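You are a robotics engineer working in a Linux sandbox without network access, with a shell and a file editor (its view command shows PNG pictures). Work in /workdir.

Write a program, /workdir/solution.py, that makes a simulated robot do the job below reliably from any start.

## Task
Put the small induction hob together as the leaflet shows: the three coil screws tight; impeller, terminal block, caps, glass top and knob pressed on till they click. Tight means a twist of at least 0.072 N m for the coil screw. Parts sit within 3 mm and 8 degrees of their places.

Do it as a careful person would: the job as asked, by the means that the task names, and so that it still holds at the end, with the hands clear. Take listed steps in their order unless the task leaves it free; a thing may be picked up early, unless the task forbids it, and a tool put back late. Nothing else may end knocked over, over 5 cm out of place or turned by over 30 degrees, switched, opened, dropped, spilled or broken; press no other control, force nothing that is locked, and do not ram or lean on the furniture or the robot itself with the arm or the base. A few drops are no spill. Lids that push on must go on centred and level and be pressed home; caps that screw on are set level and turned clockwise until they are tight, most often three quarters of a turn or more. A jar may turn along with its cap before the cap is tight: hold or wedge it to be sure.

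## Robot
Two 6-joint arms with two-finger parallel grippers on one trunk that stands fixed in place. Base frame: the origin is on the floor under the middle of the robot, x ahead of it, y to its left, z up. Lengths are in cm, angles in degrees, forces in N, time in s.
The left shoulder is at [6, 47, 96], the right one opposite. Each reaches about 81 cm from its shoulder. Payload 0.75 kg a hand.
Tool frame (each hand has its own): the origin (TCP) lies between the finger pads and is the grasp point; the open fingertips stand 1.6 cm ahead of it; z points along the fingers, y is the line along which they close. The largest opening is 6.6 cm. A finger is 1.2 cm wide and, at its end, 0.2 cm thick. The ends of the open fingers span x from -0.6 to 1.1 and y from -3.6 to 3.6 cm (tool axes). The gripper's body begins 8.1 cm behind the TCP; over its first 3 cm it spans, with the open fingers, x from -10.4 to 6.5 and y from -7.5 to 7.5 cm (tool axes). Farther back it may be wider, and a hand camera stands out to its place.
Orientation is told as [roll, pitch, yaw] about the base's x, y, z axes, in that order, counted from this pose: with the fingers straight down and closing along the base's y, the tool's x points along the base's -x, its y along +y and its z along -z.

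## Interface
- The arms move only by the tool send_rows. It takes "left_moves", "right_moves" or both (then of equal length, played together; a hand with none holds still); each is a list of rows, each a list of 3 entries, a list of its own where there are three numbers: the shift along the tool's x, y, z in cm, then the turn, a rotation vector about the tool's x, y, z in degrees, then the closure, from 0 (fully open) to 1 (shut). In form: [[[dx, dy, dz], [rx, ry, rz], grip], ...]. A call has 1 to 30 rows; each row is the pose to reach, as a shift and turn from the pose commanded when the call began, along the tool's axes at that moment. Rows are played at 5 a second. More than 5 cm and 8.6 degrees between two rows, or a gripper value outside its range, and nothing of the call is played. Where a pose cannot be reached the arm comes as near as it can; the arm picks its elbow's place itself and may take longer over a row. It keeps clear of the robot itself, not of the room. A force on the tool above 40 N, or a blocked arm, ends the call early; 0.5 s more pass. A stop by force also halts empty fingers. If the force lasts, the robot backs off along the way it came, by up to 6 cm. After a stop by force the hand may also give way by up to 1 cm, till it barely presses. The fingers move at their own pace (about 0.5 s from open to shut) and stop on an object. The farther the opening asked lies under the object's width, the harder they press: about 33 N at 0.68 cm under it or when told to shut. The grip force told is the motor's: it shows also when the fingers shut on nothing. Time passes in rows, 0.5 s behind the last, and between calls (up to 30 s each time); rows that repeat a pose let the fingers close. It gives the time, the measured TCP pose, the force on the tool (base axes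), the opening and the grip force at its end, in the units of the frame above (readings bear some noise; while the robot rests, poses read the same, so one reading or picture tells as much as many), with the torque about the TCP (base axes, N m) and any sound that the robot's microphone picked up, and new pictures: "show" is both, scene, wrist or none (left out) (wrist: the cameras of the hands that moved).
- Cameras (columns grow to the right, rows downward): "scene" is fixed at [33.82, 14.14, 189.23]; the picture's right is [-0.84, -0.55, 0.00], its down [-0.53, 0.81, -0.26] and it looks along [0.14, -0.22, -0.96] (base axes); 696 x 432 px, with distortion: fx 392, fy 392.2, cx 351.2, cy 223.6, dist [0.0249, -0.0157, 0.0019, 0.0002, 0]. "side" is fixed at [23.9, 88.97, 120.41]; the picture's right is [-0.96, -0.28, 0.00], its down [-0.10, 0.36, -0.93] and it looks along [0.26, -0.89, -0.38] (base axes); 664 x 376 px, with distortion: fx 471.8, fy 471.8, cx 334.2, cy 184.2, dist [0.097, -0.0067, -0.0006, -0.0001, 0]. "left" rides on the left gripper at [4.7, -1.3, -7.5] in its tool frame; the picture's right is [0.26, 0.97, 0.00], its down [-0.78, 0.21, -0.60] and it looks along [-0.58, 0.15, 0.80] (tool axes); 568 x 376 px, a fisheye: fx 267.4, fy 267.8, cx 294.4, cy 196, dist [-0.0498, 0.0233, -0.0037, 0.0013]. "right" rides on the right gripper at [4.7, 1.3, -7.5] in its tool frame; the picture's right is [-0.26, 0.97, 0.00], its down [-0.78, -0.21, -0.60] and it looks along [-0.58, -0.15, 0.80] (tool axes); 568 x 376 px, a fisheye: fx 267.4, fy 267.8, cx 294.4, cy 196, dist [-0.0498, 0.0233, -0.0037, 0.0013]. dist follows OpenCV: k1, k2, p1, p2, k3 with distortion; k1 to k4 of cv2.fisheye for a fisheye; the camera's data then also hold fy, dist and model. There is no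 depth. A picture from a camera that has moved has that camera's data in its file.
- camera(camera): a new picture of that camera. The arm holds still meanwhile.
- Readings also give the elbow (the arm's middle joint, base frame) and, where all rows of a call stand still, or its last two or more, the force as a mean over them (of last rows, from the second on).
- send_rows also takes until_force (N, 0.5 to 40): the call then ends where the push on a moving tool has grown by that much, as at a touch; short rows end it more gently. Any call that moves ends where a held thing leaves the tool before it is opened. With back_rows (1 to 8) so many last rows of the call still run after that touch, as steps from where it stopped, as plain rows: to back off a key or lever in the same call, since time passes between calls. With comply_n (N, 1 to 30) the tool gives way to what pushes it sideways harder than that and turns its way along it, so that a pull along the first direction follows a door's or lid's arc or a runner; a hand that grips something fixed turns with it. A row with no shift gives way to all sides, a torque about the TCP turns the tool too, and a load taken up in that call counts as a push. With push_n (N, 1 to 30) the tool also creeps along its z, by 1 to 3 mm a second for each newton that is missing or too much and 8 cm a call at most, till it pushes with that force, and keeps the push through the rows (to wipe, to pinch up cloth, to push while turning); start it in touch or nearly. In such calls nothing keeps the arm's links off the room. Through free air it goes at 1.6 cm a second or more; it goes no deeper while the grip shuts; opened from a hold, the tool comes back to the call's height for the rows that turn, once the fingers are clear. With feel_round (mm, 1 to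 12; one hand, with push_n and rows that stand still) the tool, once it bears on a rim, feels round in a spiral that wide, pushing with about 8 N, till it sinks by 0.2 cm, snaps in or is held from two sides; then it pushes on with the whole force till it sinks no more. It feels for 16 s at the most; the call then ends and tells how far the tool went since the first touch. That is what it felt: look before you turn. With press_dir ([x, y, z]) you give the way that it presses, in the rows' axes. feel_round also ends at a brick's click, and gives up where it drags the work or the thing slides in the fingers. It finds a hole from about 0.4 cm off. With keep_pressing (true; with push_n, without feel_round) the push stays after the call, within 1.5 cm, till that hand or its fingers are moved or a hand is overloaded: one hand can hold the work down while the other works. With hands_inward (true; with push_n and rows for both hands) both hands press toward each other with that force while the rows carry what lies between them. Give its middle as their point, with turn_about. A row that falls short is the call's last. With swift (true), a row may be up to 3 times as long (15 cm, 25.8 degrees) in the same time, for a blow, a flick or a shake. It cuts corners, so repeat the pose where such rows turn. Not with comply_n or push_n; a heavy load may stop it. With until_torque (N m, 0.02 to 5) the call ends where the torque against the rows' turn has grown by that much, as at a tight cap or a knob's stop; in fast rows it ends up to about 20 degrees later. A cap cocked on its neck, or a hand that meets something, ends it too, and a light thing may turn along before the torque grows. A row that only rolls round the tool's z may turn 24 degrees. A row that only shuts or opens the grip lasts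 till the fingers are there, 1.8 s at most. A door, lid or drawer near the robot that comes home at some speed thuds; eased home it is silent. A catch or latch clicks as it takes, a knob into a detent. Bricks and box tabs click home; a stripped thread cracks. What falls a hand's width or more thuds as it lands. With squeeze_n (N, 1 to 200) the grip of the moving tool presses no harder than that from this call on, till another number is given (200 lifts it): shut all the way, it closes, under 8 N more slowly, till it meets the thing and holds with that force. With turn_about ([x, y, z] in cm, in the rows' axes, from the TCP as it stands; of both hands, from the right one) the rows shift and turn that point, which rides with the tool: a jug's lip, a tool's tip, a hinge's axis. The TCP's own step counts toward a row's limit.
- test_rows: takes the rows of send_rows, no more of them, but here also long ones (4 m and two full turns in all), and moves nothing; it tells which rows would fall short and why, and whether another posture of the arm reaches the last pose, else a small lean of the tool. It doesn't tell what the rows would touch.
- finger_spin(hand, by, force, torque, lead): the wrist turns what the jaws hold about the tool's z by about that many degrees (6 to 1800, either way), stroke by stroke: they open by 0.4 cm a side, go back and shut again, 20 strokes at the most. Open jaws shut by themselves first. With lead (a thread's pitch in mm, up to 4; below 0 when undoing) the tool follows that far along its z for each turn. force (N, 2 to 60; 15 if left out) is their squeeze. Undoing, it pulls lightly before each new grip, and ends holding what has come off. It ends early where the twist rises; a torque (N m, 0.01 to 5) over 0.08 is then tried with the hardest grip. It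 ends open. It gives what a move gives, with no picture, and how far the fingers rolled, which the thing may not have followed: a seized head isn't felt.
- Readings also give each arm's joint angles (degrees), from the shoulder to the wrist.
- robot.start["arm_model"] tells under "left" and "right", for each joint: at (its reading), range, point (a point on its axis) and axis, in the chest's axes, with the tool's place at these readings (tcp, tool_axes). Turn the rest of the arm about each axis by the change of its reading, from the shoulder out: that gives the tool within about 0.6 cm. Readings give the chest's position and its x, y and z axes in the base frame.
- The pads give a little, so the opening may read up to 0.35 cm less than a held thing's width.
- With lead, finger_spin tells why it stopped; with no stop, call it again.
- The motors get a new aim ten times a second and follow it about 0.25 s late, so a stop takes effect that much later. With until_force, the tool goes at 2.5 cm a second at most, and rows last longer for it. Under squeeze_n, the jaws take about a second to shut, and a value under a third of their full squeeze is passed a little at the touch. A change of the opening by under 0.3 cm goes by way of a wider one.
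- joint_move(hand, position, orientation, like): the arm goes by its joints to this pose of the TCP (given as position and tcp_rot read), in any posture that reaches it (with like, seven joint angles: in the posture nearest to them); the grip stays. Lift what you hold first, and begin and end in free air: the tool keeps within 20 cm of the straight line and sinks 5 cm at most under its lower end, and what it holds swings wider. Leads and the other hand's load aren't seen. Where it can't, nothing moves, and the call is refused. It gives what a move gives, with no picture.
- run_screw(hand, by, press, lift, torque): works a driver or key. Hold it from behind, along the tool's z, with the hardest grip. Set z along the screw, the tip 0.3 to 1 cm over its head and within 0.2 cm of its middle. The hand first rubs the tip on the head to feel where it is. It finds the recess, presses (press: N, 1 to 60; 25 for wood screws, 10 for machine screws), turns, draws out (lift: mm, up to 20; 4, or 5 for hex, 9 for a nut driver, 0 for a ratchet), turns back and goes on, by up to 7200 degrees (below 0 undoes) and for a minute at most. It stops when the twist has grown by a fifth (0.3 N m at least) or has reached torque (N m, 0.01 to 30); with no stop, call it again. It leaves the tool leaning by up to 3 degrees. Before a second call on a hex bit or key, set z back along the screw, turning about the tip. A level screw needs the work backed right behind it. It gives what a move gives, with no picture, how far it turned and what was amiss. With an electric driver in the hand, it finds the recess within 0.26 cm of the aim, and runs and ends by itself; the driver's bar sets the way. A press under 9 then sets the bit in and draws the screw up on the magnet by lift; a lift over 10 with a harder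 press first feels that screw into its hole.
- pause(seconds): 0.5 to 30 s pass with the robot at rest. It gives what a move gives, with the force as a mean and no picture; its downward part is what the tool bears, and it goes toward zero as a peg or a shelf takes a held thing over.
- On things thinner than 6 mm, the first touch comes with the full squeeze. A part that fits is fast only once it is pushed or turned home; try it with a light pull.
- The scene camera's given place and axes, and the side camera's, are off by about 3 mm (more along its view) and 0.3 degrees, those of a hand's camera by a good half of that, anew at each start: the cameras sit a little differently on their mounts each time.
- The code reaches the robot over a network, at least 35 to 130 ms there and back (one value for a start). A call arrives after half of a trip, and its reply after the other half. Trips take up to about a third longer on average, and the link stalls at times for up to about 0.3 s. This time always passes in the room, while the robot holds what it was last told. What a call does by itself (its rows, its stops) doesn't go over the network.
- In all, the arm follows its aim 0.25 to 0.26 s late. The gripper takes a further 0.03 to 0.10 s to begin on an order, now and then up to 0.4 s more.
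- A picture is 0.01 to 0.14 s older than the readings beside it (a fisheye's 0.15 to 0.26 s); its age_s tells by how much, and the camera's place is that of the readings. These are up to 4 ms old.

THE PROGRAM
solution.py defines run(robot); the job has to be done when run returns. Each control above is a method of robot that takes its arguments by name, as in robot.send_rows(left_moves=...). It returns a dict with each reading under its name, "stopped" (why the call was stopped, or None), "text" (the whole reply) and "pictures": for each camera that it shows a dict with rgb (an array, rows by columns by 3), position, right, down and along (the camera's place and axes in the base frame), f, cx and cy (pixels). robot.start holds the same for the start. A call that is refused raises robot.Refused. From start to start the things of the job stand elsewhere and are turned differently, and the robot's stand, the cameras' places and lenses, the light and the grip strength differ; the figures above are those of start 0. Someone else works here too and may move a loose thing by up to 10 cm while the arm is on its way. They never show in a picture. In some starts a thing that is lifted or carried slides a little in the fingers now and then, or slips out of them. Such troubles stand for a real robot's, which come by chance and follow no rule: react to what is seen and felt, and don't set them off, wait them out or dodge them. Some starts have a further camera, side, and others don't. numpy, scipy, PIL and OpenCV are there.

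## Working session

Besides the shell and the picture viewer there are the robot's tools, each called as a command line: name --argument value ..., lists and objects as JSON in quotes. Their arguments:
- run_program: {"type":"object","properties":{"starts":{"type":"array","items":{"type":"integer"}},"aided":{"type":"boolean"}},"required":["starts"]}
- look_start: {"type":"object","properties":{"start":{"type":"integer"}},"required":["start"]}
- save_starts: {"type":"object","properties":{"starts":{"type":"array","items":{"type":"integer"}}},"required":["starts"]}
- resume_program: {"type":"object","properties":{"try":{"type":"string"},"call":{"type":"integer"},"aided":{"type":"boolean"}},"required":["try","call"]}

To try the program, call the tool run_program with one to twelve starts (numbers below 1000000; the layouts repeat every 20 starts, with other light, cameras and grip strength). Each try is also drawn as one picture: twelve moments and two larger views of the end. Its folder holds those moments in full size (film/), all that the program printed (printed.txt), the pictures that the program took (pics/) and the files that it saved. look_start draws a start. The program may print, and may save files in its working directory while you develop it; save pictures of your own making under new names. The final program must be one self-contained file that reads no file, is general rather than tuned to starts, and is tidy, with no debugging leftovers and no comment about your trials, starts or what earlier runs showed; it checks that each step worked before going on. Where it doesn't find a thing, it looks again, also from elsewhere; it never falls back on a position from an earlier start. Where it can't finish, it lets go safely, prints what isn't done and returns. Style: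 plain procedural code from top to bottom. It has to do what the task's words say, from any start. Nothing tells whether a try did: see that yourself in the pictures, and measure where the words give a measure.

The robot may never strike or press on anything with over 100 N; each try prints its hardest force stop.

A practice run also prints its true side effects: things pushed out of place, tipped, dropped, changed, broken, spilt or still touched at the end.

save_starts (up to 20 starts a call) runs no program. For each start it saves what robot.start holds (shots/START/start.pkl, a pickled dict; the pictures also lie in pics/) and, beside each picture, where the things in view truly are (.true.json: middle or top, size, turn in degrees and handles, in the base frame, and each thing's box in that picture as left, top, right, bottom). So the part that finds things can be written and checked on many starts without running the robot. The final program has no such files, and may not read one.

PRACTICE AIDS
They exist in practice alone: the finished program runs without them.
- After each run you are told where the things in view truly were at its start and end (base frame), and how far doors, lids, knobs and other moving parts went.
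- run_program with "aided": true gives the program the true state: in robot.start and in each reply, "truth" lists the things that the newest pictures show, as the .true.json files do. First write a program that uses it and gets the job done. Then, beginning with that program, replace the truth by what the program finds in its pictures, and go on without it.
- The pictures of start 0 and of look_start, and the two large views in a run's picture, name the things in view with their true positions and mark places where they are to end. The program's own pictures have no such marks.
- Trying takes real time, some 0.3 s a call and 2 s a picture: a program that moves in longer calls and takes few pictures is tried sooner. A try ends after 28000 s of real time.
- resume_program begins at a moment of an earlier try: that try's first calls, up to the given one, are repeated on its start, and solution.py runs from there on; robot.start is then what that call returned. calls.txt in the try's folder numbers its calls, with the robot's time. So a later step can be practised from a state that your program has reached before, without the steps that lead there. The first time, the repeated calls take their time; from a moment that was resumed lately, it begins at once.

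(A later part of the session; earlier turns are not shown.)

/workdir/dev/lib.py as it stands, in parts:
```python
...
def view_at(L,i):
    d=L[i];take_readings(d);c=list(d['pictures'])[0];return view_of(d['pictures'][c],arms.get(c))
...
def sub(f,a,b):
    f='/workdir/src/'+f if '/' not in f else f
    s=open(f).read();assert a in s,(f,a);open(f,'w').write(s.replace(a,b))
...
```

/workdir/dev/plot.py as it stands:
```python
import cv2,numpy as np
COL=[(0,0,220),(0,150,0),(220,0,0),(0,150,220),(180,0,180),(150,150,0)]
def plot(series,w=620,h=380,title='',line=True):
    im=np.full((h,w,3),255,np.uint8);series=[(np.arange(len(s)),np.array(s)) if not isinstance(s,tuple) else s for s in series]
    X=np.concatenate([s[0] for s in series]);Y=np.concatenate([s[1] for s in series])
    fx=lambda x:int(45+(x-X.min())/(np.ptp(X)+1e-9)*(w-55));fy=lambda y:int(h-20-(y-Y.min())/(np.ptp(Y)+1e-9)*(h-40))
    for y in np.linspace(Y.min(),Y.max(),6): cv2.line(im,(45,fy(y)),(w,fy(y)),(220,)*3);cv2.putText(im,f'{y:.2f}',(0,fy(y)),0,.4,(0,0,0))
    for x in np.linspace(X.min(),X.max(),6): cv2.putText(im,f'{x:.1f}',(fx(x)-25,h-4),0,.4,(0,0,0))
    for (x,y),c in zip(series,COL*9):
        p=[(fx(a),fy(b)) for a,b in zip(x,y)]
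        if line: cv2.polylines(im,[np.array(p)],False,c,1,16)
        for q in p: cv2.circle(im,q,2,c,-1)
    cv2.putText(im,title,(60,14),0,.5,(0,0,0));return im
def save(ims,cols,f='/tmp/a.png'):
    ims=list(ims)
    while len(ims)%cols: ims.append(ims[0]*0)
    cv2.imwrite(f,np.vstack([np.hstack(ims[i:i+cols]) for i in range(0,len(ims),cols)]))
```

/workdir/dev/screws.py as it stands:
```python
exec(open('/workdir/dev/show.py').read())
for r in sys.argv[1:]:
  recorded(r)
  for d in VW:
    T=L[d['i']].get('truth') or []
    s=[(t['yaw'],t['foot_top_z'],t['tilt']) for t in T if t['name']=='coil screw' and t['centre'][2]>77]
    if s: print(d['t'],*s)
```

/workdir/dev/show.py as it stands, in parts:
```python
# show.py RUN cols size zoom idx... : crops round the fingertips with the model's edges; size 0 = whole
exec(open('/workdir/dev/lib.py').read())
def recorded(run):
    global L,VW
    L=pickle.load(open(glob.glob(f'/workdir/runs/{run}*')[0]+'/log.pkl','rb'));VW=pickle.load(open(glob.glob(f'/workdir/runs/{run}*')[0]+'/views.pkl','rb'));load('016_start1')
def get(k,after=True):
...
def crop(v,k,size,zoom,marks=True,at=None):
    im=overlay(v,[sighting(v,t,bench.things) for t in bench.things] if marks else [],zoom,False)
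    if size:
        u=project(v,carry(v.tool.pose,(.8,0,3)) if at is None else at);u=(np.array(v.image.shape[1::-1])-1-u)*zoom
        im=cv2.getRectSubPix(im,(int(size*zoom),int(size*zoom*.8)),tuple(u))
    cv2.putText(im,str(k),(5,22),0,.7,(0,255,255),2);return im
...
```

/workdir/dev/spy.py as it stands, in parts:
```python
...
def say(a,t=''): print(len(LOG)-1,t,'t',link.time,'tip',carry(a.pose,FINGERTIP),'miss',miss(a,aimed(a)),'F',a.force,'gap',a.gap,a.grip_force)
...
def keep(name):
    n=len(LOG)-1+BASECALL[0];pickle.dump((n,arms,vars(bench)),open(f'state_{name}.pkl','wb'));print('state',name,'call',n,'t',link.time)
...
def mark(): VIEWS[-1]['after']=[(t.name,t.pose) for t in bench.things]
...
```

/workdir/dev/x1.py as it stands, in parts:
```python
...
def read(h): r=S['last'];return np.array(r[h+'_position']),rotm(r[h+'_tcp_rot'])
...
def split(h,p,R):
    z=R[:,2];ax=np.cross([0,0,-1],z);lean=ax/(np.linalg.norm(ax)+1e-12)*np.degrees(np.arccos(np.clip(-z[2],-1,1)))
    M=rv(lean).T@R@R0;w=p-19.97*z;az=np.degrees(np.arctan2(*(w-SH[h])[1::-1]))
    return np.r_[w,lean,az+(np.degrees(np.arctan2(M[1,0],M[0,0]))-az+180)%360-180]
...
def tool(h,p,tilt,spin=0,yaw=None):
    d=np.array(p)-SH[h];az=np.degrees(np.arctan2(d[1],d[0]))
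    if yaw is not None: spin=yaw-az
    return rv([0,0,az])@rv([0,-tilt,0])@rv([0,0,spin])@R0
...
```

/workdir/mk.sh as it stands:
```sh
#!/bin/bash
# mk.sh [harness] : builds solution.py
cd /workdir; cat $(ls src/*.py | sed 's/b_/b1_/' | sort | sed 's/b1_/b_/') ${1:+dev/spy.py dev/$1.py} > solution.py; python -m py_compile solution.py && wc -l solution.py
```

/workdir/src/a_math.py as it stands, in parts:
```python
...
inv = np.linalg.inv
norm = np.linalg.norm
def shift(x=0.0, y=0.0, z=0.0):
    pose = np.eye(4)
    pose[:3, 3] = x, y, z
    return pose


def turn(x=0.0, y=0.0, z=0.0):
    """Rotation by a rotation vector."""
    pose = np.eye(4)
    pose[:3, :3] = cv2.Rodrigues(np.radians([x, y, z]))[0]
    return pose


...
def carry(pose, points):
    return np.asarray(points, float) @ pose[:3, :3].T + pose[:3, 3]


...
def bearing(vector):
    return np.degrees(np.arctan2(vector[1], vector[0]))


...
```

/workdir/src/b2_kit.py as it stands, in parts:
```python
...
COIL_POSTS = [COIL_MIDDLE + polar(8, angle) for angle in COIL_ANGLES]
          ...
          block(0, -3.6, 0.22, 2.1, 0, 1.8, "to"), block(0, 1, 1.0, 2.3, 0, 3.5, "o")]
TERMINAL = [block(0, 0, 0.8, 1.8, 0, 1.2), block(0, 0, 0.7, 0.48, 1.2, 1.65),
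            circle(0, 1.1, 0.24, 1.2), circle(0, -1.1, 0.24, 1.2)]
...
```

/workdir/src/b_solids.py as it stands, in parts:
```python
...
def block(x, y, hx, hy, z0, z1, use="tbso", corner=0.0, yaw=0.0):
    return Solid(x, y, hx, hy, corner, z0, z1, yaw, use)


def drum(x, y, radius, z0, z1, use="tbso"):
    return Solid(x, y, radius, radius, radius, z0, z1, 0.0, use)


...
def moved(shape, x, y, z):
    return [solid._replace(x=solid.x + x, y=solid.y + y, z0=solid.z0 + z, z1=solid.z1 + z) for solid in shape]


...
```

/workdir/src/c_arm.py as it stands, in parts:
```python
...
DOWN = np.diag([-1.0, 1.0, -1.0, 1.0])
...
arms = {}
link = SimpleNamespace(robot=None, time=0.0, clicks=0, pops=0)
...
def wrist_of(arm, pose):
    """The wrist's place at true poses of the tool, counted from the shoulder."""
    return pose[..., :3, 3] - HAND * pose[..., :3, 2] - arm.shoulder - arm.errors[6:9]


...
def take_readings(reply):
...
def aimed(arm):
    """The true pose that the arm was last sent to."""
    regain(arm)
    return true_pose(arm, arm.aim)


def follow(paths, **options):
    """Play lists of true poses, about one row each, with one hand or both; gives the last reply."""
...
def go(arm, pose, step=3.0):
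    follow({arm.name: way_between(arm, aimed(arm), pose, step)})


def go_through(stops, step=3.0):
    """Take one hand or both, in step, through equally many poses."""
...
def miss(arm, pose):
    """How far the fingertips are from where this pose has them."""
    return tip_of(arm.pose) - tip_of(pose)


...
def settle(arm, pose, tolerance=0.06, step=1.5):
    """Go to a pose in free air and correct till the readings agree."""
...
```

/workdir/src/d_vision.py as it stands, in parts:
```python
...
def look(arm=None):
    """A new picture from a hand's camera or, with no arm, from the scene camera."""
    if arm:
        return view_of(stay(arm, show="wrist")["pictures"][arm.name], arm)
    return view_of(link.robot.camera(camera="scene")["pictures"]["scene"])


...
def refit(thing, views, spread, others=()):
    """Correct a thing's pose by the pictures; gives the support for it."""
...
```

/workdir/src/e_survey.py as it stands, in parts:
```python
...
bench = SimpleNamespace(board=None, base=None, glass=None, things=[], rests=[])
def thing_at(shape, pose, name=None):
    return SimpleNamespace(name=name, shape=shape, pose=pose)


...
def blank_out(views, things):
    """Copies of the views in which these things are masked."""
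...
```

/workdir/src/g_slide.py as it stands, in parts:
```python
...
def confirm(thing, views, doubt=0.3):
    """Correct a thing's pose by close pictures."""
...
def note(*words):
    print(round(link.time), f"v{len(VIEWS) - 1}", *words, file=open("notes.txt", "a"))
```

View /tmp/a.png

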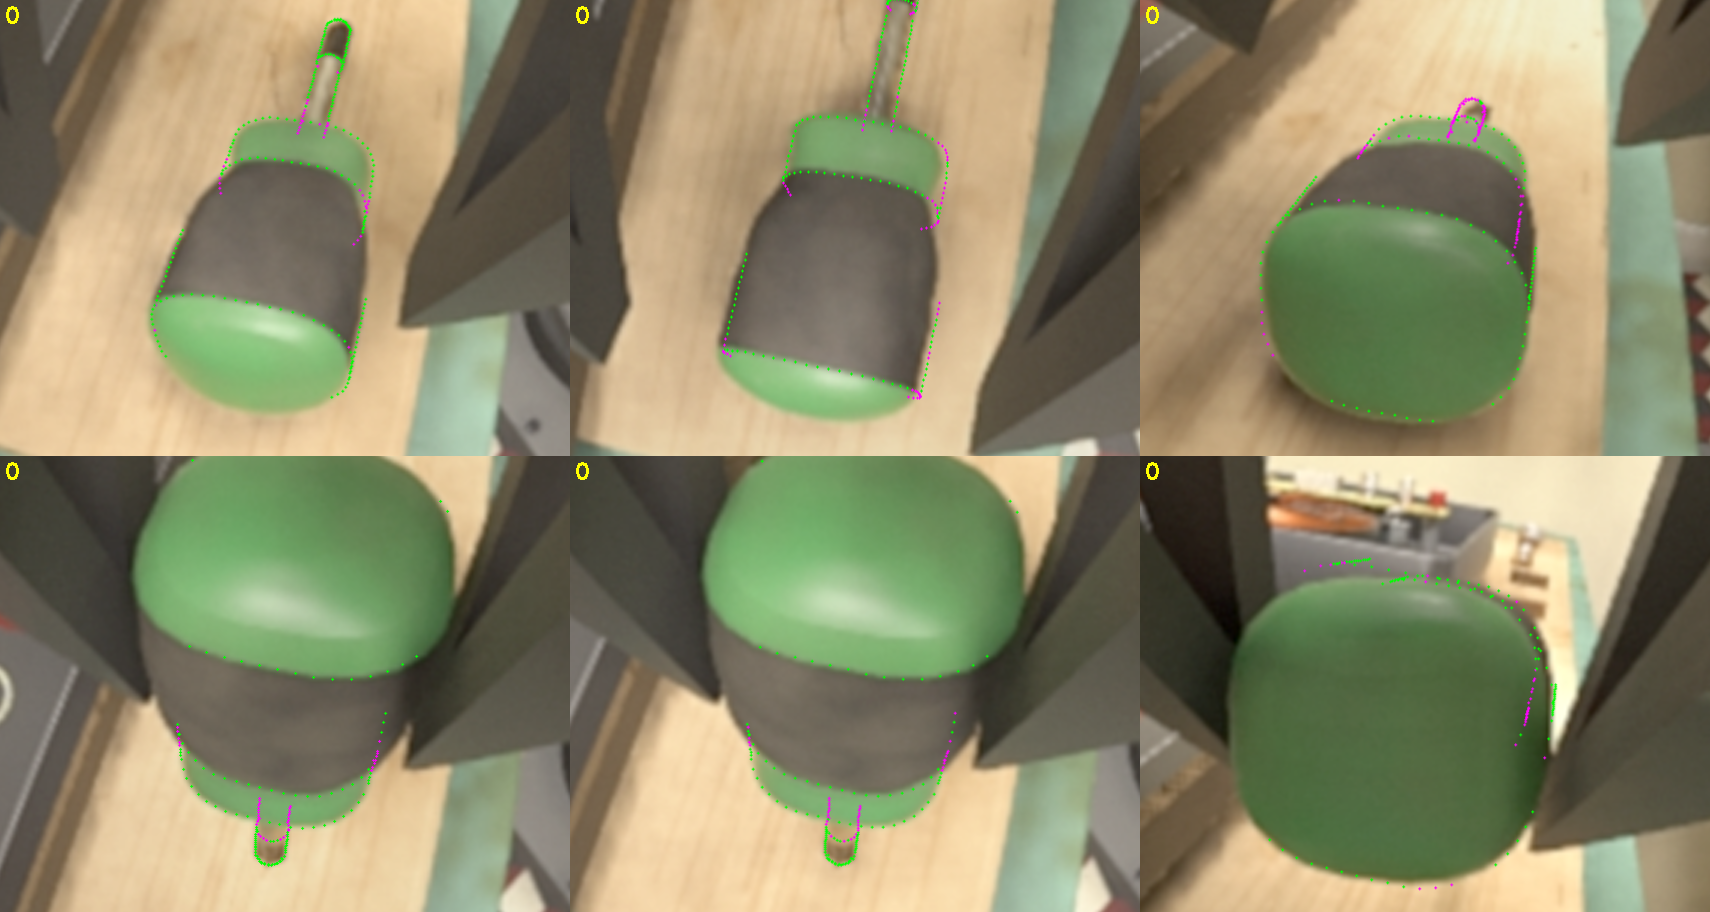

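```bash
cd /workdir && python - <<'EOF'
exec(open('/workdir/dev/lib.py').read())
sub('b2_kit.py','''TERMINAL = [''','''UPRIGHT_DRIVER = [
    drum(0, 0, 0.26, 0.05, 1.35, "bso"), drum(0, 0, 0.25, 1.35, 4.5, "so"), block(0, 0, 1.35, 1.3, 4.47, 5.5, "tbs", 1.05),
    block(0, 0, 1.68, 1.64, 6.9, 8.67, "ts", 1.25), drum(0, 0, 1.3, 4.47, 6.4, "o"), drum(0, 0, 1.62, 6.6, 9.0, "o"),
]
LYING = shift(0, -5.9, 0.42) @ turn(x=-82)
BELLY = 7.2
TERMINAL = [''')
EOF
cat > dev/x5.py <<'EOF'
RESUME='/workdir/runs/034_start18/state_pivoted.pkl'
def lower(arm, goal, start):
    for height in np.arange(start, -0.9, -0.3):
        go(arm, shift(z=height) @ goal, 0.3)
        if miss(arm, goal)[2] > height + 0.22: break
    return miss(arm, goal)[2]
def see_driver(arm,held):
    view=look(arm);t=thing_at(moved(UPRIGHT_DRIVER,0,0,-BELLY),view.tool.pose@held@shift(z=BELLY))
    s=refit(t,[view],(.05,.15,.15,3,1,1));held=inv(view.tool.pose)@t.pose@shift(z=-BELLY);note('driver',round(s,2),held[:3,3],carry(held,(0,0,BELLY)));return held,blank_out([view],[t])
def main():
    a=arms['left'];d=next(t for t in bench.things if t.name=='screwdriver');R=link.robot;b=bench.base
    held,_=see_driver(a,shift(-.2,0,.7)@turn(y=7.5)@shift(0,0,7.2)@turn(y=180)@turn(z=90))
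    spot=d.pose@shift(0,1.3)
    pivot=carry(held,(0,0,BELLY));angle=np.degrees((.05-held[0,3])/BELLY)
    H=lambda s: shift(*pivot)@turn(y=angle*s)@shift(*-pivot)@held
    go(a,shift(z=1)@spot@inv(held));z=lower(a,spot@inv(held),.5);note('touch',z)
    a.load=np.array([0,0,-6.]);spot=a.pose@held
    follow({'left':[spot@inv(H(s)) for s in (0,0,.3,.6,.9,1)]});a.load=np.zeros(3);go(a,shift(z=1.5)@aimed(a),.6)
    held,_=see_driver(a,H(1));keep('straight')
    post=COIL_POSTS[1];head=bearing(carry(b.pose,(*post,0))-a.shoulder)
    P=lambda z,r=0: shift(*carry(b.pose,(*post,4.8+z)))@turn(z=head+r)@DOWN@shift(*-held[:3,3])
    print(norm(wrist_of(a,P(1))))
    go_through({'left':[shift(z=8)@aimed(a),P(4.7),P(2)]})
    held,v=see_driver(a,held);confirm(b,v,.15);settle(a,P(.6));held,v=see_driver(a,held);confirm(b,v,.1);mark();settle(a,P(.5));say(a);keep('over')
    for i in range(3):
        r=R.run_screw(hand='left',by=2400,press=10,lift=4,torque=.11);take_readings(r);note(carry(a.pose,held[:3,3])-carry(b.pose,(*post,4.35)),a.q,a.force)
        r2=R.camera(camera='left');R.camera(camera='scene')
        if 'stop' in r['text'] or 'amiss' in r['text']: break
EOF
./mk.sh x5
```

```text
1577 solution.py
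```

resume_program --try "034_start18" --call 697 --aided true

```text
start 18: the program ran to its end; ended at 1122 s after 37 calls; force stops 0; side effects: hob driver is still touched; picture: runs/035_start18/film.png
truly, at the start (base frame, cm): cooling fan frame middle [69.8, -41.5, 76.0], turned -90.0 degrees; green power module middle [49.8, -23.5, 77.1], turned -90.0 degrees; key and display strip middle [39.8, -1.5, 78.1], turned -90.0 degrees; touch key spring middle [52.8, -34.5, 76.0], turned -90.0 degrees; touch key spring middle [52.8, -39.0, 76.0], turned -90.0 degrees; air baffle middle [46.8, -41.5, 76.3], turned -90.0 degrees; induction coil middle [65.4, -25.5, 76.8], turned -90.0 degrees; sensor holder middle [52.8, -43.5, 75.9], turned -90.0 degrees; heat sensor middle [40.8, -32.5, 76.0], turned -90.0 degrees; fan impeller middle [60.3, -41.5, 75.9], turned -90.0 degrees; red retaining cap middle [39.8, 15.0, 75.8], turned -90.0 degrees; red retaining cap middle [39.8, 19.4, 75.8], turned -90.0 degrees; red retaining cap middle [39.8, 23.8, 75.8], turned -90.0 degrees; red retaining cap middle [39.8, 28.2, 75.8], turned -90.0 degrees; mains terminal block middle [46.8, -34.0, 76.0], turned -90.0 degrees; coil screw middle [40.8, -17.5, 75.8], turned -90.0 degrees
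truly, at the end (base frame, cm): cooling fan frame middle [61.8, 16.6, 77.2], turned 1.0 degrees; green power module middle [50.5, 12.5, 77.6], turned 1.0 degrees; key and display strip middle [54.5, -4.5, 81.1], turned 1.0 degrees; touch key spring middle [49.1, -4.5, 80.2], turned -59.0 degrees; touch key spring middle [51.6, -4.5, 80.2], turned -76.0 degrees; air baffle middle [61.8, 9.9, 77.5], turned 1.0 degrees; induction coil middle [54.3, 10.9, 79.4], turned 1.0 degrees; sensor holder middle [52.8, -43.5, 75.9], turned -90.0 degrees; heat sensor middle [40.8, -32.5, 76.0], turned -90.0 degrees; fan impeller middle [61.8, 16.6, 77.9], turned 136.0 degrees; red retaining cap middle [62.2, -4.4, 80.1], turned -34.0 degrees; red retaining cap middle [44.8, 9.6, 77.5], turned -45.0 degrees; red retaining cap middle [46.8, -4.6, 80.1], turned -5.0 degrees; coil screw middle [40.8, -17.5, 75.8], turned -90.0 degrees; coil screw middle [40.8, -21.5, 75.8], turned -90.0 degrees; coil screw middle [47.5, 5.8, 79.3], turned 139.0 degrees
state straight call 706 t 1064.4
59.931591477181925
34  t 1094.6 tip [47.03  5.56 86.36] miss [-0.11  0.03 -0.39] F [ 3.5 -3.5 -1.3] gap 3.28 29.4
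state over call 731 t 1094.6
  [35] turned: 0.0 | stopped: the bit has slid off the head
```

```bash
cd /workdir; cut -c1-170 runs/035_start18/notes.txt | grep -v 'slide'; python - <<'EOF'
exec(open('/workdir/dev/show.py').read())
recorded('035');print(len(VW))
ims=[]
for k in range(len(VW)): v=get(k);ims.append(crop(v,k,130,3,k==3,carry(v.tool.pose,(0,0,8))))
for i in range(VW[-1]['i'],len(L)):
    if 'left' in L[i]['pictures']: v=view_at(L,i);ims.append(crop(v,i,130,3,False,carry(v.tool.pose,(0,0,8))))
    s=[(t['yaw'],t['foot_top_z'],t['tilt']) for t in L[i].get('truth',[]) if t['name']=='coil screw' and t['centre'][2]>77]
    if s: print(i,s)
save(ims,4)
EOF
```

```text
1053 v0 driver 0.77 [0.78 0.17 7.77] [-0.17  0.04  0.63]
1060 v0 touch -0.02993980359234172
1064 v1 driver 0.76 [0.55 0.12 7.79] [-0.17  0.04  0.63]
1070 v2 driver 0.66 [0.6  0.17 7.82] [-0.18  0.05  0.67]
1070 v2 confirm base 0.79 [ 0.06 -0.12  0.03  0.03  0.17  0.34]
1083 v3 driver 0.64 [0.65 0.17 7.68] [-0.13  0.03  0.53]
1083 v3 confirm base 0.78 [-0.03 -0.03  0.03 -0.02  0.19 -0.05]
1122 v3 [-3.02 -2.94 -1.27] [-34.17  40.81  77.95 -44.33  53.69  87.79] [-0.3 -0.3 -4.1]
4
23 [(139.0, [78.7, 80.0], 0)]
24 [(139.0, [78.7, 80.0], 0)]
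25 [(139.0, [78.7, 80.0], 0)]
26 [(139.0, [78.7, 80.0], 0)]
27 [(139.0, [78.7, 80.0], 0)]
28 [(139.0, [78.7, 80.0], 0)]
29 [(139.0, [78.7, 80.0], 0)]
30 [(139.0, [78.7, 80.0], 0)]
31 [(138.0, [78.7, 80.0], 0)]
32 [(138.0, [78.7, 80.0], 0)]
33 [(138.0, [78.7, 80.0], 0)]
34 [(138.0, [78.7, 80.0], 0)]
35 [(139.0, [78.7, 80.0], 0)]
36 [(139.0, [78.7, 80.0], 0)]
37 [(139.0, [78.7, 80.0], 0)]
```

View /tmp/a.png

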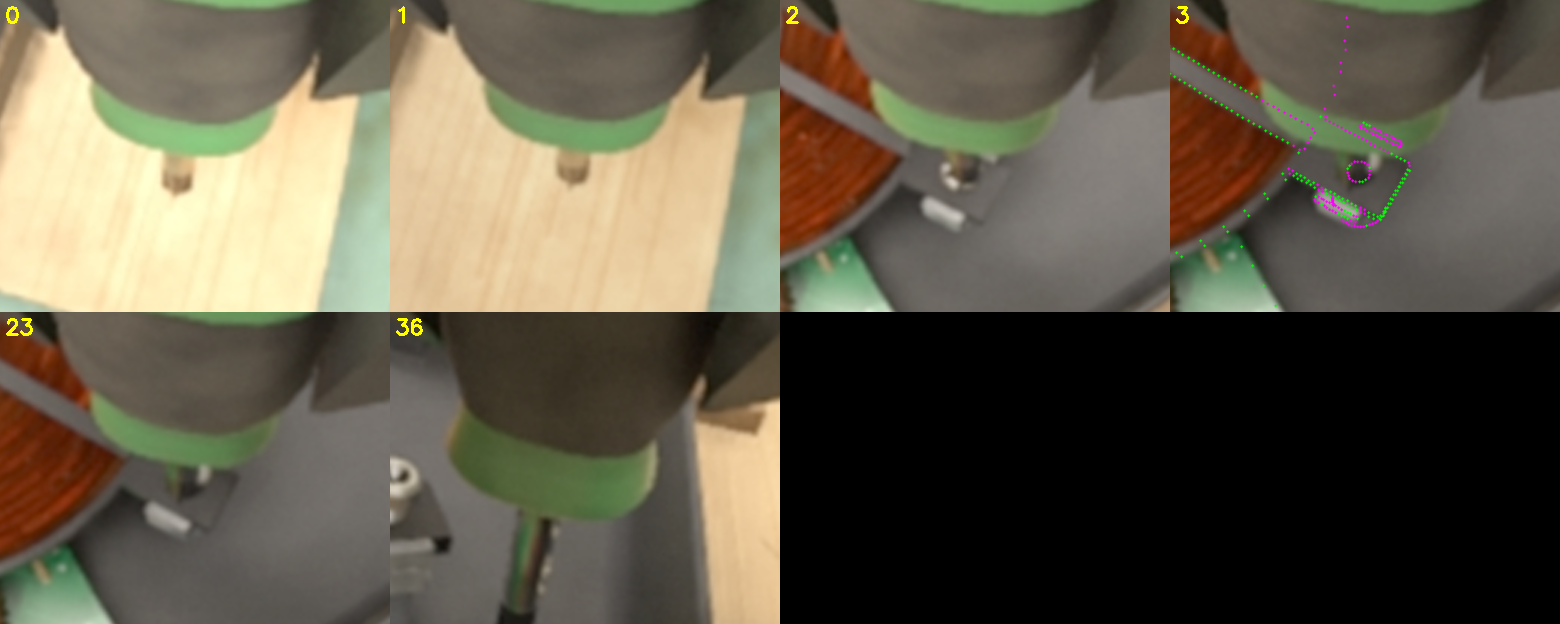

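```bash
cd /workdir; python - <<'EOF'
s=open('dev/x5.py').read()
s=s.replace("034_start18/state_pivoted","035_start18/state_straight")
s=s[:s.index("    held,_=see_driver(a,shift(-.2")]+'''    held,_=see_driver(a,shift(-.17,0.04,.63)@turn(y=5.7)@shift(0,0,7.2)@turn(y=180)@turn(z=90))
    post=COIL_POSTS[1];head=bearing(carry(b.pose,(*post,0))-a.shoulder)
    P=lambda z,r,k=1: shift(*carry(b.pose,(*post,4.8+z)))@turn(z=head)@turn(y=-5)@turn(z=r)@DOWN@shift(*-held[:3,3]*(k,1,1))
    tip=lambda: carry(inv(b.pose)@a.pose,held[:3,3])-(*post,4.8)
    def roll(t,by,per=22.5,**kw):
        n=int(round(abs(by)/per));q=a.q[5]
        r=R.send_rows(left_moves=[[[0,0,0],[0,0,by*(i+1)/n],a.grip] for i in range(n)],**kw);take_readings(r)
        note(t,r['stopped'] and r['stopped'][:18],round(a.q[5],1),tip(),a.force,r['left_wrist_torque'][2],a.gap,[(t['yaw'],t['foot_top_z'][0]) for t in r.get('truth',[]) if t['name']=='coil screw' and t['centre'][2]>77])
        a.command=a.command@turn(z=by);a.aim=a.aim+(0,0,0,0,0,by)
        if r['stopped']: a.command=None
        return r['stopped']
    print(norm(wrist_of(a,P(1,0))))
    go_through({'left':[shift(z=8)@aimed(a),P(4.7,135),P(2,135)]})
    z=0
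    for i in range(10):
        held,v=see_driver(a,held);confirm(b,v,.1);mark();settle(a,P(z+.6,135));z+=lower(a,P(z,135),.2);note('touch',tip(),a.force)
        a.load=np.array([0,0,-5.]);go(a,P(z,135,0));note('in',tip(),a.force)
        if i==0: look(a)
        s=roll('a',135,until_torque=.1) or roll('b',135,until_torque=.1)
        a.load=np.zeros(3)
        if s: break
        go(a,P(z+1.2,-135,0),.5);roll('back',-135);roll('back',-135)
        if i==5: keep('six')
    go(a,shift(z=1.5)@aimed(a),.5);look(a);keep('end')
'''
open('dev/x5.py','w').write(s)
EOF
./mk.sh x5
```

```text
1584 solution.py
```

resume_program --try "035_start18" --call 706 --aided true

```text
start 18: the program ran to its end; ended at 1266 s after 149 calls; force stops 0; side effects: hob driver is still touched; picture: runs/036_start18/film.png
truly, at the start (base frame, cm): cooling fan frame middle [69.8, -41.5, 76.0], turned -90.0 degrees; green power module middle [49.8, -23.5, 77.1], turned -90.0 degrees; key and display strip middle [39.8, -1.5, 78.1], turned -90.0 degrees; touch key spring middle [52.8, -34.5, 76.0], turned -90.0 degrees; touch key spring middle [52.8, -39.0, 76.0], turned -90.0 degrees; air baffle middle [46.8, -41.5, 76.3], turned -90.0 degrees; induction coil middle [65.4, -25.5, 76.8], turned -90.0 degrees; sensor holder middle [52.8, -43.5, 75.9], turned -90.0 degrees; heat sensor middle [40.8, -32.5, 76.0], turned -90.0 degrees; fan impeller middle [60.3, -41.5, 75.9], turned -90.0 degrees; red retaining cap middle [39.8, 15.0, 75.8], turned -90.0 degrees; red retaining cap middle [39.8, 19.4, 75.8], turned -90.0 degrees; red retaining cap middle [39.8, 23.8, 75.8], turned -90.0 degrees; red retaining cap middle [39.8, 28.2, 75.8], turned -90.0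 degrees; mains terminal block middle [46.8, -34.0, 76.0], turned -90.0 degrees; coil screw middle [40.8, -17.5, 75.8], turned -90.0 degrees
truly, at the end (base frame, cm): cooling fan frame middle [61.7, 16.7, 77.2], turned 0.0 degrees; green power module middle [50.3, 12.7, 77.6], turned 0.0 degrees; key and display strip middle [54.1, -4.3, 81.1], turned 0.0 degrees; touch key spring middle [48.6, -4.3, 80.2], turned -60.0 degrees; touch key spring middle [51.2, -4.3, 80.2], turned -77.0 degrees; air baffle middle [61.6, 10.0, 77.5], turned 0.0 degrees; induction coil middle [54.1, 11.1, 79.4], turned 0.0 degrees; sensor holder middle [52.8, -43.5, 75.9], turned -90.0 degrees; heat sensor middle [40.8, -32.5, 76.0], turned -90.0 degrees; fan impeller middle [61.6, 16.7, 77.9], turned 135.0 degrees; red retaining cap middle [61.8, -4.3, 80.1], turned -35.0 degrees; red retaining cap middle [44.6, 10.0, 77.5], turned -46.0 degrees; red retaining cap middle [46.4, -4.2, 80.1], turned -6.0 degrees; mains terminal block middle [47.1, 19.8, 77.3], turned 0.0 degrees; coil screw middle [40.8, -17.5, 75.8], turned -90.0 degrees; coil screw middle [40.8, -21.5, 75.8], turned -90.0 degrees
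57.560331376887525
state six call 798 t 1189.2
state end call 855 t 1265.7
```

```bash
cd /workdir; cut -c1-130 runs/036_start18/notes.txt | grep -v 'confirm' | awk '!/back/ || ++n%2==0'
```

```text
1065 v0 driver 0.73 [0.56 0.11 7.76] [-0.16  0.04  0.59]
1074 v1 driver 0.64 [0.54 0.08 7.82] [-0.2   0.02  0.66]
1082 v1 touch [ 0.08 -0.04 -0.13] [0.2 0.9 7.7]
1083 v1 in [-0.31 -0.01 -0.11] [-8.2  8.2  8. ]
1086 v2 a None 1.1 [ 0.32  0.22 -0.29] [ 0.6 -0.5  9.2] -0.02 3.28 []
1088 v2 b None 135.8 [-0.1  -0.54 -0.26] [ 3.3 -2.1 12. ] 0.03 3.28 []
1093 v2 back None -133.0 [-0.74  0.04  1.82] [ 5.  -5.3 -1.6] -0.04 3.28 []
1094 v3 driver 0.59 [-0.08  0.04  7.9 ] [-0.24  0.03  0.7 ]
1102 v3 touch [-0.1   0.02 -0.39] [ 0.1 -0.3 10.4]
1103 v3 in [-0.02  0.02 -0.37] [ 1.  -0.9 -4.3]
1105 v3 a None 1.4 [-0.02 -0.01 -0.27] [ 4.3 -4.5 -1.6] -0.01 3.28 []
1106 v3 b None 136.3 [ 0.03  0.09 -0.25] [ 6.6 -7.2  1.2] 0.0 3.28 []
1112 v3 back None -133.3 [ 0.17 -0.12  1.16] [ 6.4 -7.3 -1.8] -0.01 3.28 []
1113 v4 driver 0.63 [-0.12  0.02  7.93] [-0.25  0.03  0.74]
1123 v4 touch [ 0.05 -0.02 -0.44] [ 3.4 -3.9 11.6]
1124 v4 in [ 0.35 -0.01 -0.42] [ 7.6 -8.4 -0.1]
1126 v4 a None 1.4 [ 0.17 -0.01 -0.36] [ 5.7 -6.5  0.9] 0.0 3.28 []
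1127 v4 b None 136.4 [ 0.27  0.17 -0.16] [ 7.  -7.6  5. ] 0.02 3.28 []
1133 v4 back None -133.0 [ 0.2  -0.07  1.17] [ 5.6 -6.  -2.4] 0.03 3.28 []
1134 v5 driver 0.61 [-0.42 -0.08  7.99] [-0.28  0.03  0.8 ]
1142 v5 touch [-0.04  0.05 -0.55] [-0.6 -0.9 12.1]
1143 v5 in [ 0.29  0.04 -0.53] [ 9.5 -9.4  2.2]
1145 v5 a None 1.0 [-0.22 -0.19 -0.51] [ 5.4 -5.4 -1.7] 0.02 3.28 []
1147 v5 b None 136.3 [ 0.11  0.38 -0.52] [ 7.8 -7.6  0. ] -0.02 3.28 []
1152 v5 back None -132.9 [ 0.32 -0.25  1.33] [-0.5  0.2 -4.1] 0.04 3.28 []
1153 v6 driver 0.68 [-0.17 -0.03  7.93] [-0.27  0.02  0.73]
1159 v6 touch [ 0.03 -0.03 -0.55] [-0.7  0.3 10.8]
1160 v6 in [ 0.46 -0.01 -0.54] [ 10.6 -10.5   0.4]
1162 v6 a None 1.5 [ 0.29 -0.01 -0.44] [ 4.1 -3.3 -0.1] 0.0 3.28 []
1164 v6 b None 136.5 [ 0.74  0.17 -0.42] [ 0.5 -1.1 -0.8] 0.01 3.25 []
1169 v6 back None -132.8 [ 0.24 -0.59  1.46] [ 8.2 -8.7 -1.1] 0.01 3.25 []
1170 v7 driver 0.61 [-0.68 -0.22  7.95] [-0.27 -0.    0.76]
1179 v7 touch [-0.31 -0.08 -0.54] [-2.5  2.6  6.9]
1180 v7 in [ 0.53  0.   -0.5 ] [ 3.9 -4.3 -0.8]
1182 v7 a None 1.3 [-0.32 -0.18 -0.37] [-1.1  1.4 -1.9] 0.03 3.25 []
1184 v7 b None 136.3 [ 0.55  0.67 -0.37] [ 3.8 -3.8 -1. ] -0.02 3.25 []
1189 v7 back None -133.3 [ 0.76 -0.47  0.55] [-5.1  5.4 -1.1] -0.01 3.25 []
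1190 v8 driver 0.66 [-0.58 -0.24  7.88] [-0.27 -0.01  0.69]
1196 v8 touch [-0.03 -0.07 -0.57] [ 1.7 -1.1  9.1]
1197 v8 in [ 0.29 -0.07 -0.56] [  9.4 -10.6   0.6]
1199 v8 a None 1.4 [-0.33 -0.17 -0.53] [ 5.7 -6.  -1.9] -0.02 3.25 []
1201 v8 b None 135.9 [ 0.34  0.5  -0.36] [ 8.2 -8.   2.2] 0.02 3.25 []
1206 v8 back None -132.9 [ 0.5  -0.47  0.48] [-4.8  5.7 -2.4] 0.02 3.25 []
1207 v9 driver 0.65 [-0.51 -0.25  7.88] [-0.27 -0.01  0.69]
1219 v9 touch [ 0.01 -0.17 -0.6 ] [ 3.2 -2.9  9.1]
1220 v9 in [ 0.43 -0.1  -0.61] [  8.7 -10.    1.7]
1222 v9 a None 1.3 [-0.35 -0.21 -0.56] [ 7.9 -6.8 -1. ] 0.01 3.25 []
1224 v9 b None 136.1 [ 0.24  0.51 -0.62] [ 5.4 -5.6 -2.6] 0.01 3.25 []
1229 v9 back None -133.1 [ 0.33 -0.4   0.52] [-4.   4.4 -1.1] 0.03 3.25 []
1230 v10 driver 0.66 [-0.08 -0.03  7.86] [-0.27  0.    0.66]
1236 v10 touch [-0.01 -0.08 -0.65] [ 0.6 -1.5 10.5]
1237 v10 in [ 0.02 -0.05 -0.63] [ 1.3 -1.3 -3. ]
1239 v10 a None 1.2 [-0.17  0.01 -0.55] [ 6.6 -8.1  1.8] 0.01 3.25 []
1241 v10 b None 136.2 [ 0.09  0.12 -0.56] [-2.5  4.1 -1.9] -0.02 3.25 []
1246 v10 back None -133.1 [-0.13 -0.29  1.14] [ 7.3 -6.7 -1.2] 0.04 3.25 []
1247 v11 driver 0.65 [-0.12  0.02  7.87] [-0.28  0.    0.67]
1253 v11 touch [-0.2  -0.09 -0.61] [ 3.5 -2.5 11.5]
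1254 v11 in [-0.17 -0.08 -0.59] [ 6.4 -5.6 -0.3]
1256 v11 a None 1.2 [-0.06  0.   -0.62] [ 3.5 -3.3 -1.5] 0.01 3.25 []
1258 v11 b None 136.5 [ 0.05  0.13 -0.45] [-1.2  0.5 -0.9] -0.02 3.25 []
1263 v11 back None -133.3 [-0.06 -0.28  0.99] [ 6.4 -6.8 -2. ] -0.01 3.25 []
```

```bash
cd /workdir && python dev/screws.py 036; python - <<'EOF'
exec(open('/workdir/dev/show.py').read())
recorded('036');ims=[]
for k in range(1,len(VW)): v=get(k);ims.append(crop(v,k,90,3,False,carry(v.tool.pose,(0,0,8))))
save(ims,6)
print([l for d in L for l in d['text'].split('\n') if 'heard' in l])
EOF
```

```text
[]
```

View /tmp/a.png

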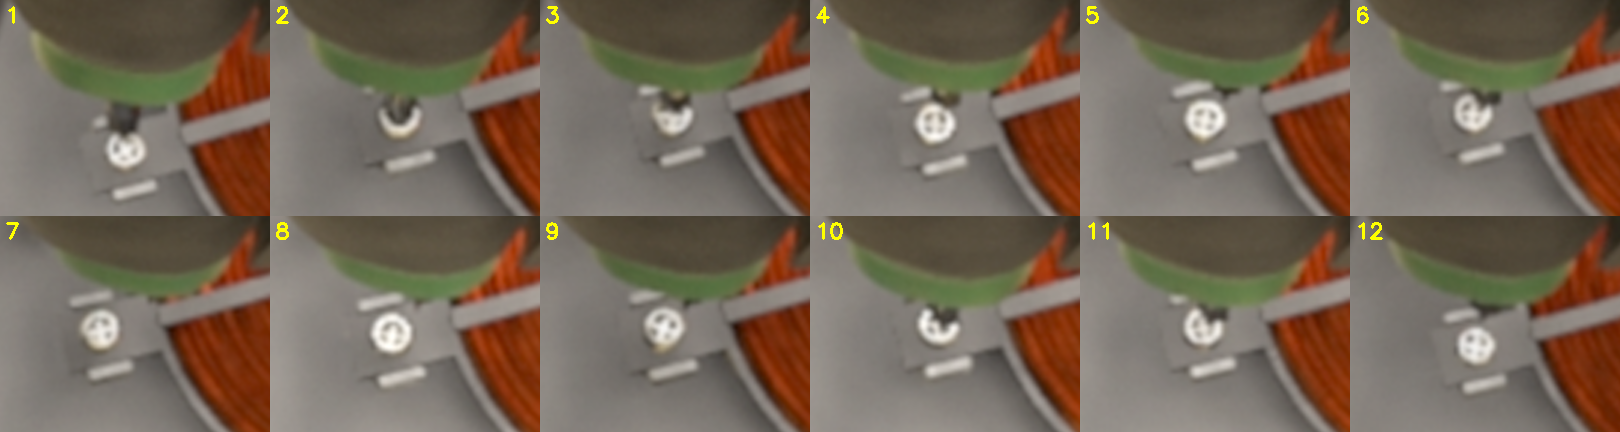

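```bash
cd /workdir; python - <<'EOF'
s=open('dev/x5.py').read()
s=s[:s.index("    z=0\n")]+'''    z=0;th=[.09,.09,.11,.13,.16,.19,.22,.26,.3,.35,.45,.6];R.camera(camera='scene');per=22.5
    for i in range(16):
        held,v=see_driver(a,held);confirm(b,v,.1);mark();settle(a,P(z+.7,135),.1);z+=lower(a,P(z,135),.1);note('touch',tip(),a.force)
        while th:
            s=roll(f'a {th[0]}',270 if per>10 else 60,per,until_torque=th[0])
            if not s: break
            if per>10: keep('trip')
            th.pop(0);per=3;break
        if not th: break
        go(a,shift(z=1.3)@a.pose,.5)
        by=-135-a.aim[5]
        if by<-23: roll('back',by,20)
        else: go(a,P(z+1.3,135))
    go(a,shift(z=1.5)@aimed(a),.5);look(a);keep('end')
'''
s=s.replace("n=int(round(abs(by)/per))","n=int(np.ceil(abs(by)/per))")
open('dev/x5.py','w').write(s)
EOF
./mk.sh x5
```

```text
1587 solution.py
```

resume_program --try "035_start18" --call 706 --aided true

```text
start 18: the program ran to its end; ended at 1306 s after 161 calls; force stops 0; side effects: hob driver is still touched; picture: runs/037_start18/film.png
truly, at the start (base frame, cm): cooling fan frame middle [69.8, -41.5, 76.0], turned -90.0 degrees; green power module middle [49.8, -23.5, 77.1], turned -90.0 degrees; key and display strip middle [39.8, -1.5, 78.1], turned -90.0 degrees; touch key spring middle [52.8, -34.5, 76.0], turned -90.0 degrees; touch key spring middle [52.8, -39.0, 76.0], turned -90.0 degrees; air baffle middle [46.8, -41.5, 76.3], turned -90.0 degrees; induction coil middle [65.4, -25.5, 76.8], turned -90.0 degrees; sensor holder middle [52.8, -43.5, 75.9], turned -90.0 degrees; heat sensor middle [40.8, -32.5, 76.0], turned -90.0 degrees; fan impeller middle [60.3, -41.5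, 75.9], turned -90.0 degrees; red retaining cap middle [39.8, 15.0, 75.8], turned -90.0 degrees; red retaining cap middle [39.8, 19.4, 75.8], turned -90.0 degrees; red retaining cap middle [39.8, 23.8, 75.8], turned -90.0 degrees; red retaining cap middle [39.8, 28.2, 75.8], turned -90.0 degrees; mains terminal block middle [46.8, -34.0, 76.0], turned -90.0 degrees; coil screw middle [40.8, -17.5, 75.8], turned -90.0 degrees
truly, at the end (base frame, cm): cooling fan frame middle [61.8, 16.6, 77.2], turned 0.0 degrees; green power module middle [50.5, 12.6, 77.6], turned 0.0 degrees; key and display strip middle [54.4, -4.4, 81.1], turned 0.0 degrees; touch key spring middle [49.0, -4.4, 80.2], turned -60.0 degrees; touch key spring middle [51.5, -4.4, 80.2], turned -77.0 degrees; air baffle middle [61.8, 9.9, 77.5], turned 0.0 degrees; induction coil middle [54.3, 11.0, 79.4], turned 0.0 degrees; sensor holder middle [52.8, -43.5, 75.9], turned -90.0 degrees; heat sensor middle [40.8, -32.5, 76.0], turned -90.0 degrees; fan impeller middle [61.8, 16.6, 77.9], turned 136.0 degrees; red retaining cap middle [62.1, -4.3, 80.1], turned -35.0 degrees; red retaining cap middle [44.8, 9.8, 77.5], turned -45.0 degrees; red retaining cap middle [46.7, -4.4, 80.1], turned -6.0 degrees; mains terminal block middle [47.2, 19.6, 77.3], turned 1.0 degrees; coil screw middle [40.8, -17.5, 75.8], turned -90.0 degrees; coil screw middle [40.8, -21.5, 75.8], turned -90.0 degrees
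57.56079876997381
  [79] stopped in row 3 (left hand): the torque grew by the amount asked; the commanded pose is now the measured one
state trip call 785 t 1193.4
  [89] stopped in row 10 (left hand): the torque grew by the amount asked; the commanded pose is now the measured one
  [99] stopped in row 10 (left hand): the torque grew by the amount asked; the commanded pose is now the measured one
  [111] stopped in row 10 (left hand): the torque grew by the amount asked; the commanded pose is now the measured one
  [127] stopped in row 11 (left hand): the torque grew by the amount asked; the commanded pose is now the measured one
  [136] stopped in row 11 (left hand): the torque grew by the amount asked; the commanded pose is now the measured one
  [146] stopped in row 12 (left hand): the torque grew by the amount asked; the commanded pose is now the measured one
  [156] stopped in row 12 (left hand): the torque grew by the amount asked; the commanded pose is now the measured one
state end call 867 t 1306.3
```

```bash
cd /workdir; cut -c1-130 runs/037_start18/notes.txt | grep -v 'confirm\|back'
```

```text
1065 v0 driver 0.73 [0.56 0.11 7.76] [-0.16  0.04  0.59]
1074 v1 driver 0.64 [0.54 0.09 7.83] [-0.2   0.02  0.67]
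1080 v1 touch [ 0.07 -0.04 -0.15] [-2.2  1.1  9.4]
1083 v1 a 0.09 None 136.6 [-0.14 -0.59 -0.23] [ 0.3 -1.   5.6] -0.02 3.28 []
1089 v2 driver 0.58 [-0.13 -0.03  7.91] [-0.24  0.03  0.71]
1098 v2 touch [-0.06  0.04 -0.4 ] [ 1.6 -1.8  9.3]
1101 v2 a 0.09 None 135.9 [-0.05  0.12 -0.45] [ 2.7 -2.   8. ] 0.01 3.28 []
1107 v3 driver 0.64 [-0.13 -0.06  7.94] [-0.25  0.02  0.74]
1111 v3 touch [-0.01 -0.02 -0.36] [-1.   1.3  4.4]
1114 v3 a 0.09 None 136.2 [-0.02  0.17 -0.52] [-5.9  7.   0.9] -0.01 3.28 []
1120 v4 driver 0.72 [-0.02 -0.08  7.94] [-0.24  0.02  0.74]
1127 v4 touch [-0.01 -0.09 -0.53] [ 3.  -4.1  9.3]
1130 v4 a 0.09 None 136.0 [ 0.02  0.02 -0.58] [-1.   1.3  6.3] 0.0 3.28 []
1136 v5 driver 0.64 [-0.09 -0.04  7.94] [-0.25  0.02  0.74]
1143 v5 touch [ 0.03  0.04 -0.45] [-3.2  3.7  3.9]
1146 v5 a 0.09 None 136.1 [-0.06  0.09 -0.66] [ 5.2 -4.8  8.2] 0.04 3.28 []
1152 v6 driver 0.66 [ 0.01 -0.02  7.95] [-0.26  0.02  0.75]
1161 v6 touch [ 0.01 -0.04 -0.66] [ 1.4 -1.1 10.7]
1164 v6 a 0.09 None 135.9 [-0.03  0.08 -0.7 ] [-0.9  2.8  5.7] 0.0 3.28 []
1170 v7 driver 0.68 [-0.02 -0.04  7.95] [-0.25  0.01  0.76]
1177 v7 touch [-0.21  0.01 -0.74] [ 3.8 -3.1 12.2]
1180 v7 a 0.09 None 135.4 [-0.05  0.03 -0.8 ] [-1.7  1.4  7.9] 0.12 3.28 []
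1186 v8 driver 0.69 [-0.09 -0.03  7.97] [-0.27  0.01  0.77]
1192 v8 touch [-0.07 -0.1  -0.76] [ 2.6 -2.9 11.8]
1193 v8 a 0.09 stopped in row 3 ( -123.7 [-0.17 -0.08 -0.83] [ 6.3 -5.4  5.7] -0.15 3.28 []
1198 v9 driver 0.69 [-0.27  0.01  7.96] [-0.28  0.02  0.76]
1204 v9 touch [ 0.03 -0.04 -0.72] [-4.2  3.5  4.2]
1206 v9 a 0.09 stopped in row 10  -112.1 [-0.03 -0.09 -0.8 ] [ 4.2 -5.2  4.9] -0.02 3.28 []
1211 v10 driver 0.68 [-0.28 -0.    7.95] [-0.28  0.01  0.75]
1217 v10 touch [-0.1  -0.05 -0.73] [ 1.6 -2.7 12.2]
1220 v10 a 0.11 stopped in row 10  -110.7 [-0.2  -0.   -0.82] [ 5.  -5.3  3.4] 0.0 3.28 []
1224 v11 driver 0.67 [-0.51 -0.03  7.96] [-0.29  0.    0.77]
1233 v11 touch [-0.15 -0.1  -0.78] [-0.2 -0.4  9.3]
1236 v11 a 0.13 stopped in row 10  -108.9 [-0.36 -0.01 -0.88] [ 6.3 -6.7  6.4] 0.06 3.25 []
1240 v12 driver 0.65 [-0.83 -0.    7.92] [-0.28  0.01  0.74]
1245 v12 touch [-0.03 -0.06 -0.76] [ 1.9 -2.5  7.8]
1251 v12 a 0.16 None -74.9 [-0.58 -0.16 -0.84] [-4.3  2.4  9.4] 0.07 3.28 []
1255 v13 driver 0.56 [-1.07  0.02  7.86] [-0.3  -0.06  0.7 ]
1259 v13 touch [-0.13 -0.01 -0.64] [ 3.3 -5.2 10.8]
1262 v13 a 0.16 stopped in row 11  -108.8 [-0.29 -0.42 -0.91] [ 5.4 -6.   4. ] 0.04 3.28 []
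1266 v14 driver 0.59 [-1.14  0.1   7.74] [-0.25 -0.05  0.6 ]
1271 v14 touch [-0.12 -0.04 -0.62] [ 0.5 -3.   8.5]
1274 v14 a 0.19 stopped in row 11  -108.2 [-0.35 -0.31 -0.84] [ 5.4 -4.8  4.1] 0.0 3.25 []
1278 v15 driver 0.56 [-1.28  0.07  7.71] [-0.25 -0.06  0.59]
1284 v15 touch [-0.25  0.01 -0.58] [ 2.  -3.1  7.3]
1287 v15 a 0.22 stopped in row 12  -104.9 [-0.48 -0.24 -0.82] [ 6.7 -7.3  5.4] 0.08 3.25 []
1291 v16 driver 0.6 [-1.7   0.14  7.64] [-0.28 -0.03  0.59]
1298 v16 touch [-0.26 -0.01 -0.61] [ 0.  -2.4  9.8]
1300 v16 a 0.26 stopped in row 12  -108.6 [-0.69 -0.04 -1.  ] [ 4.8 -6.3  4.8] -0.08 3.25 []
```

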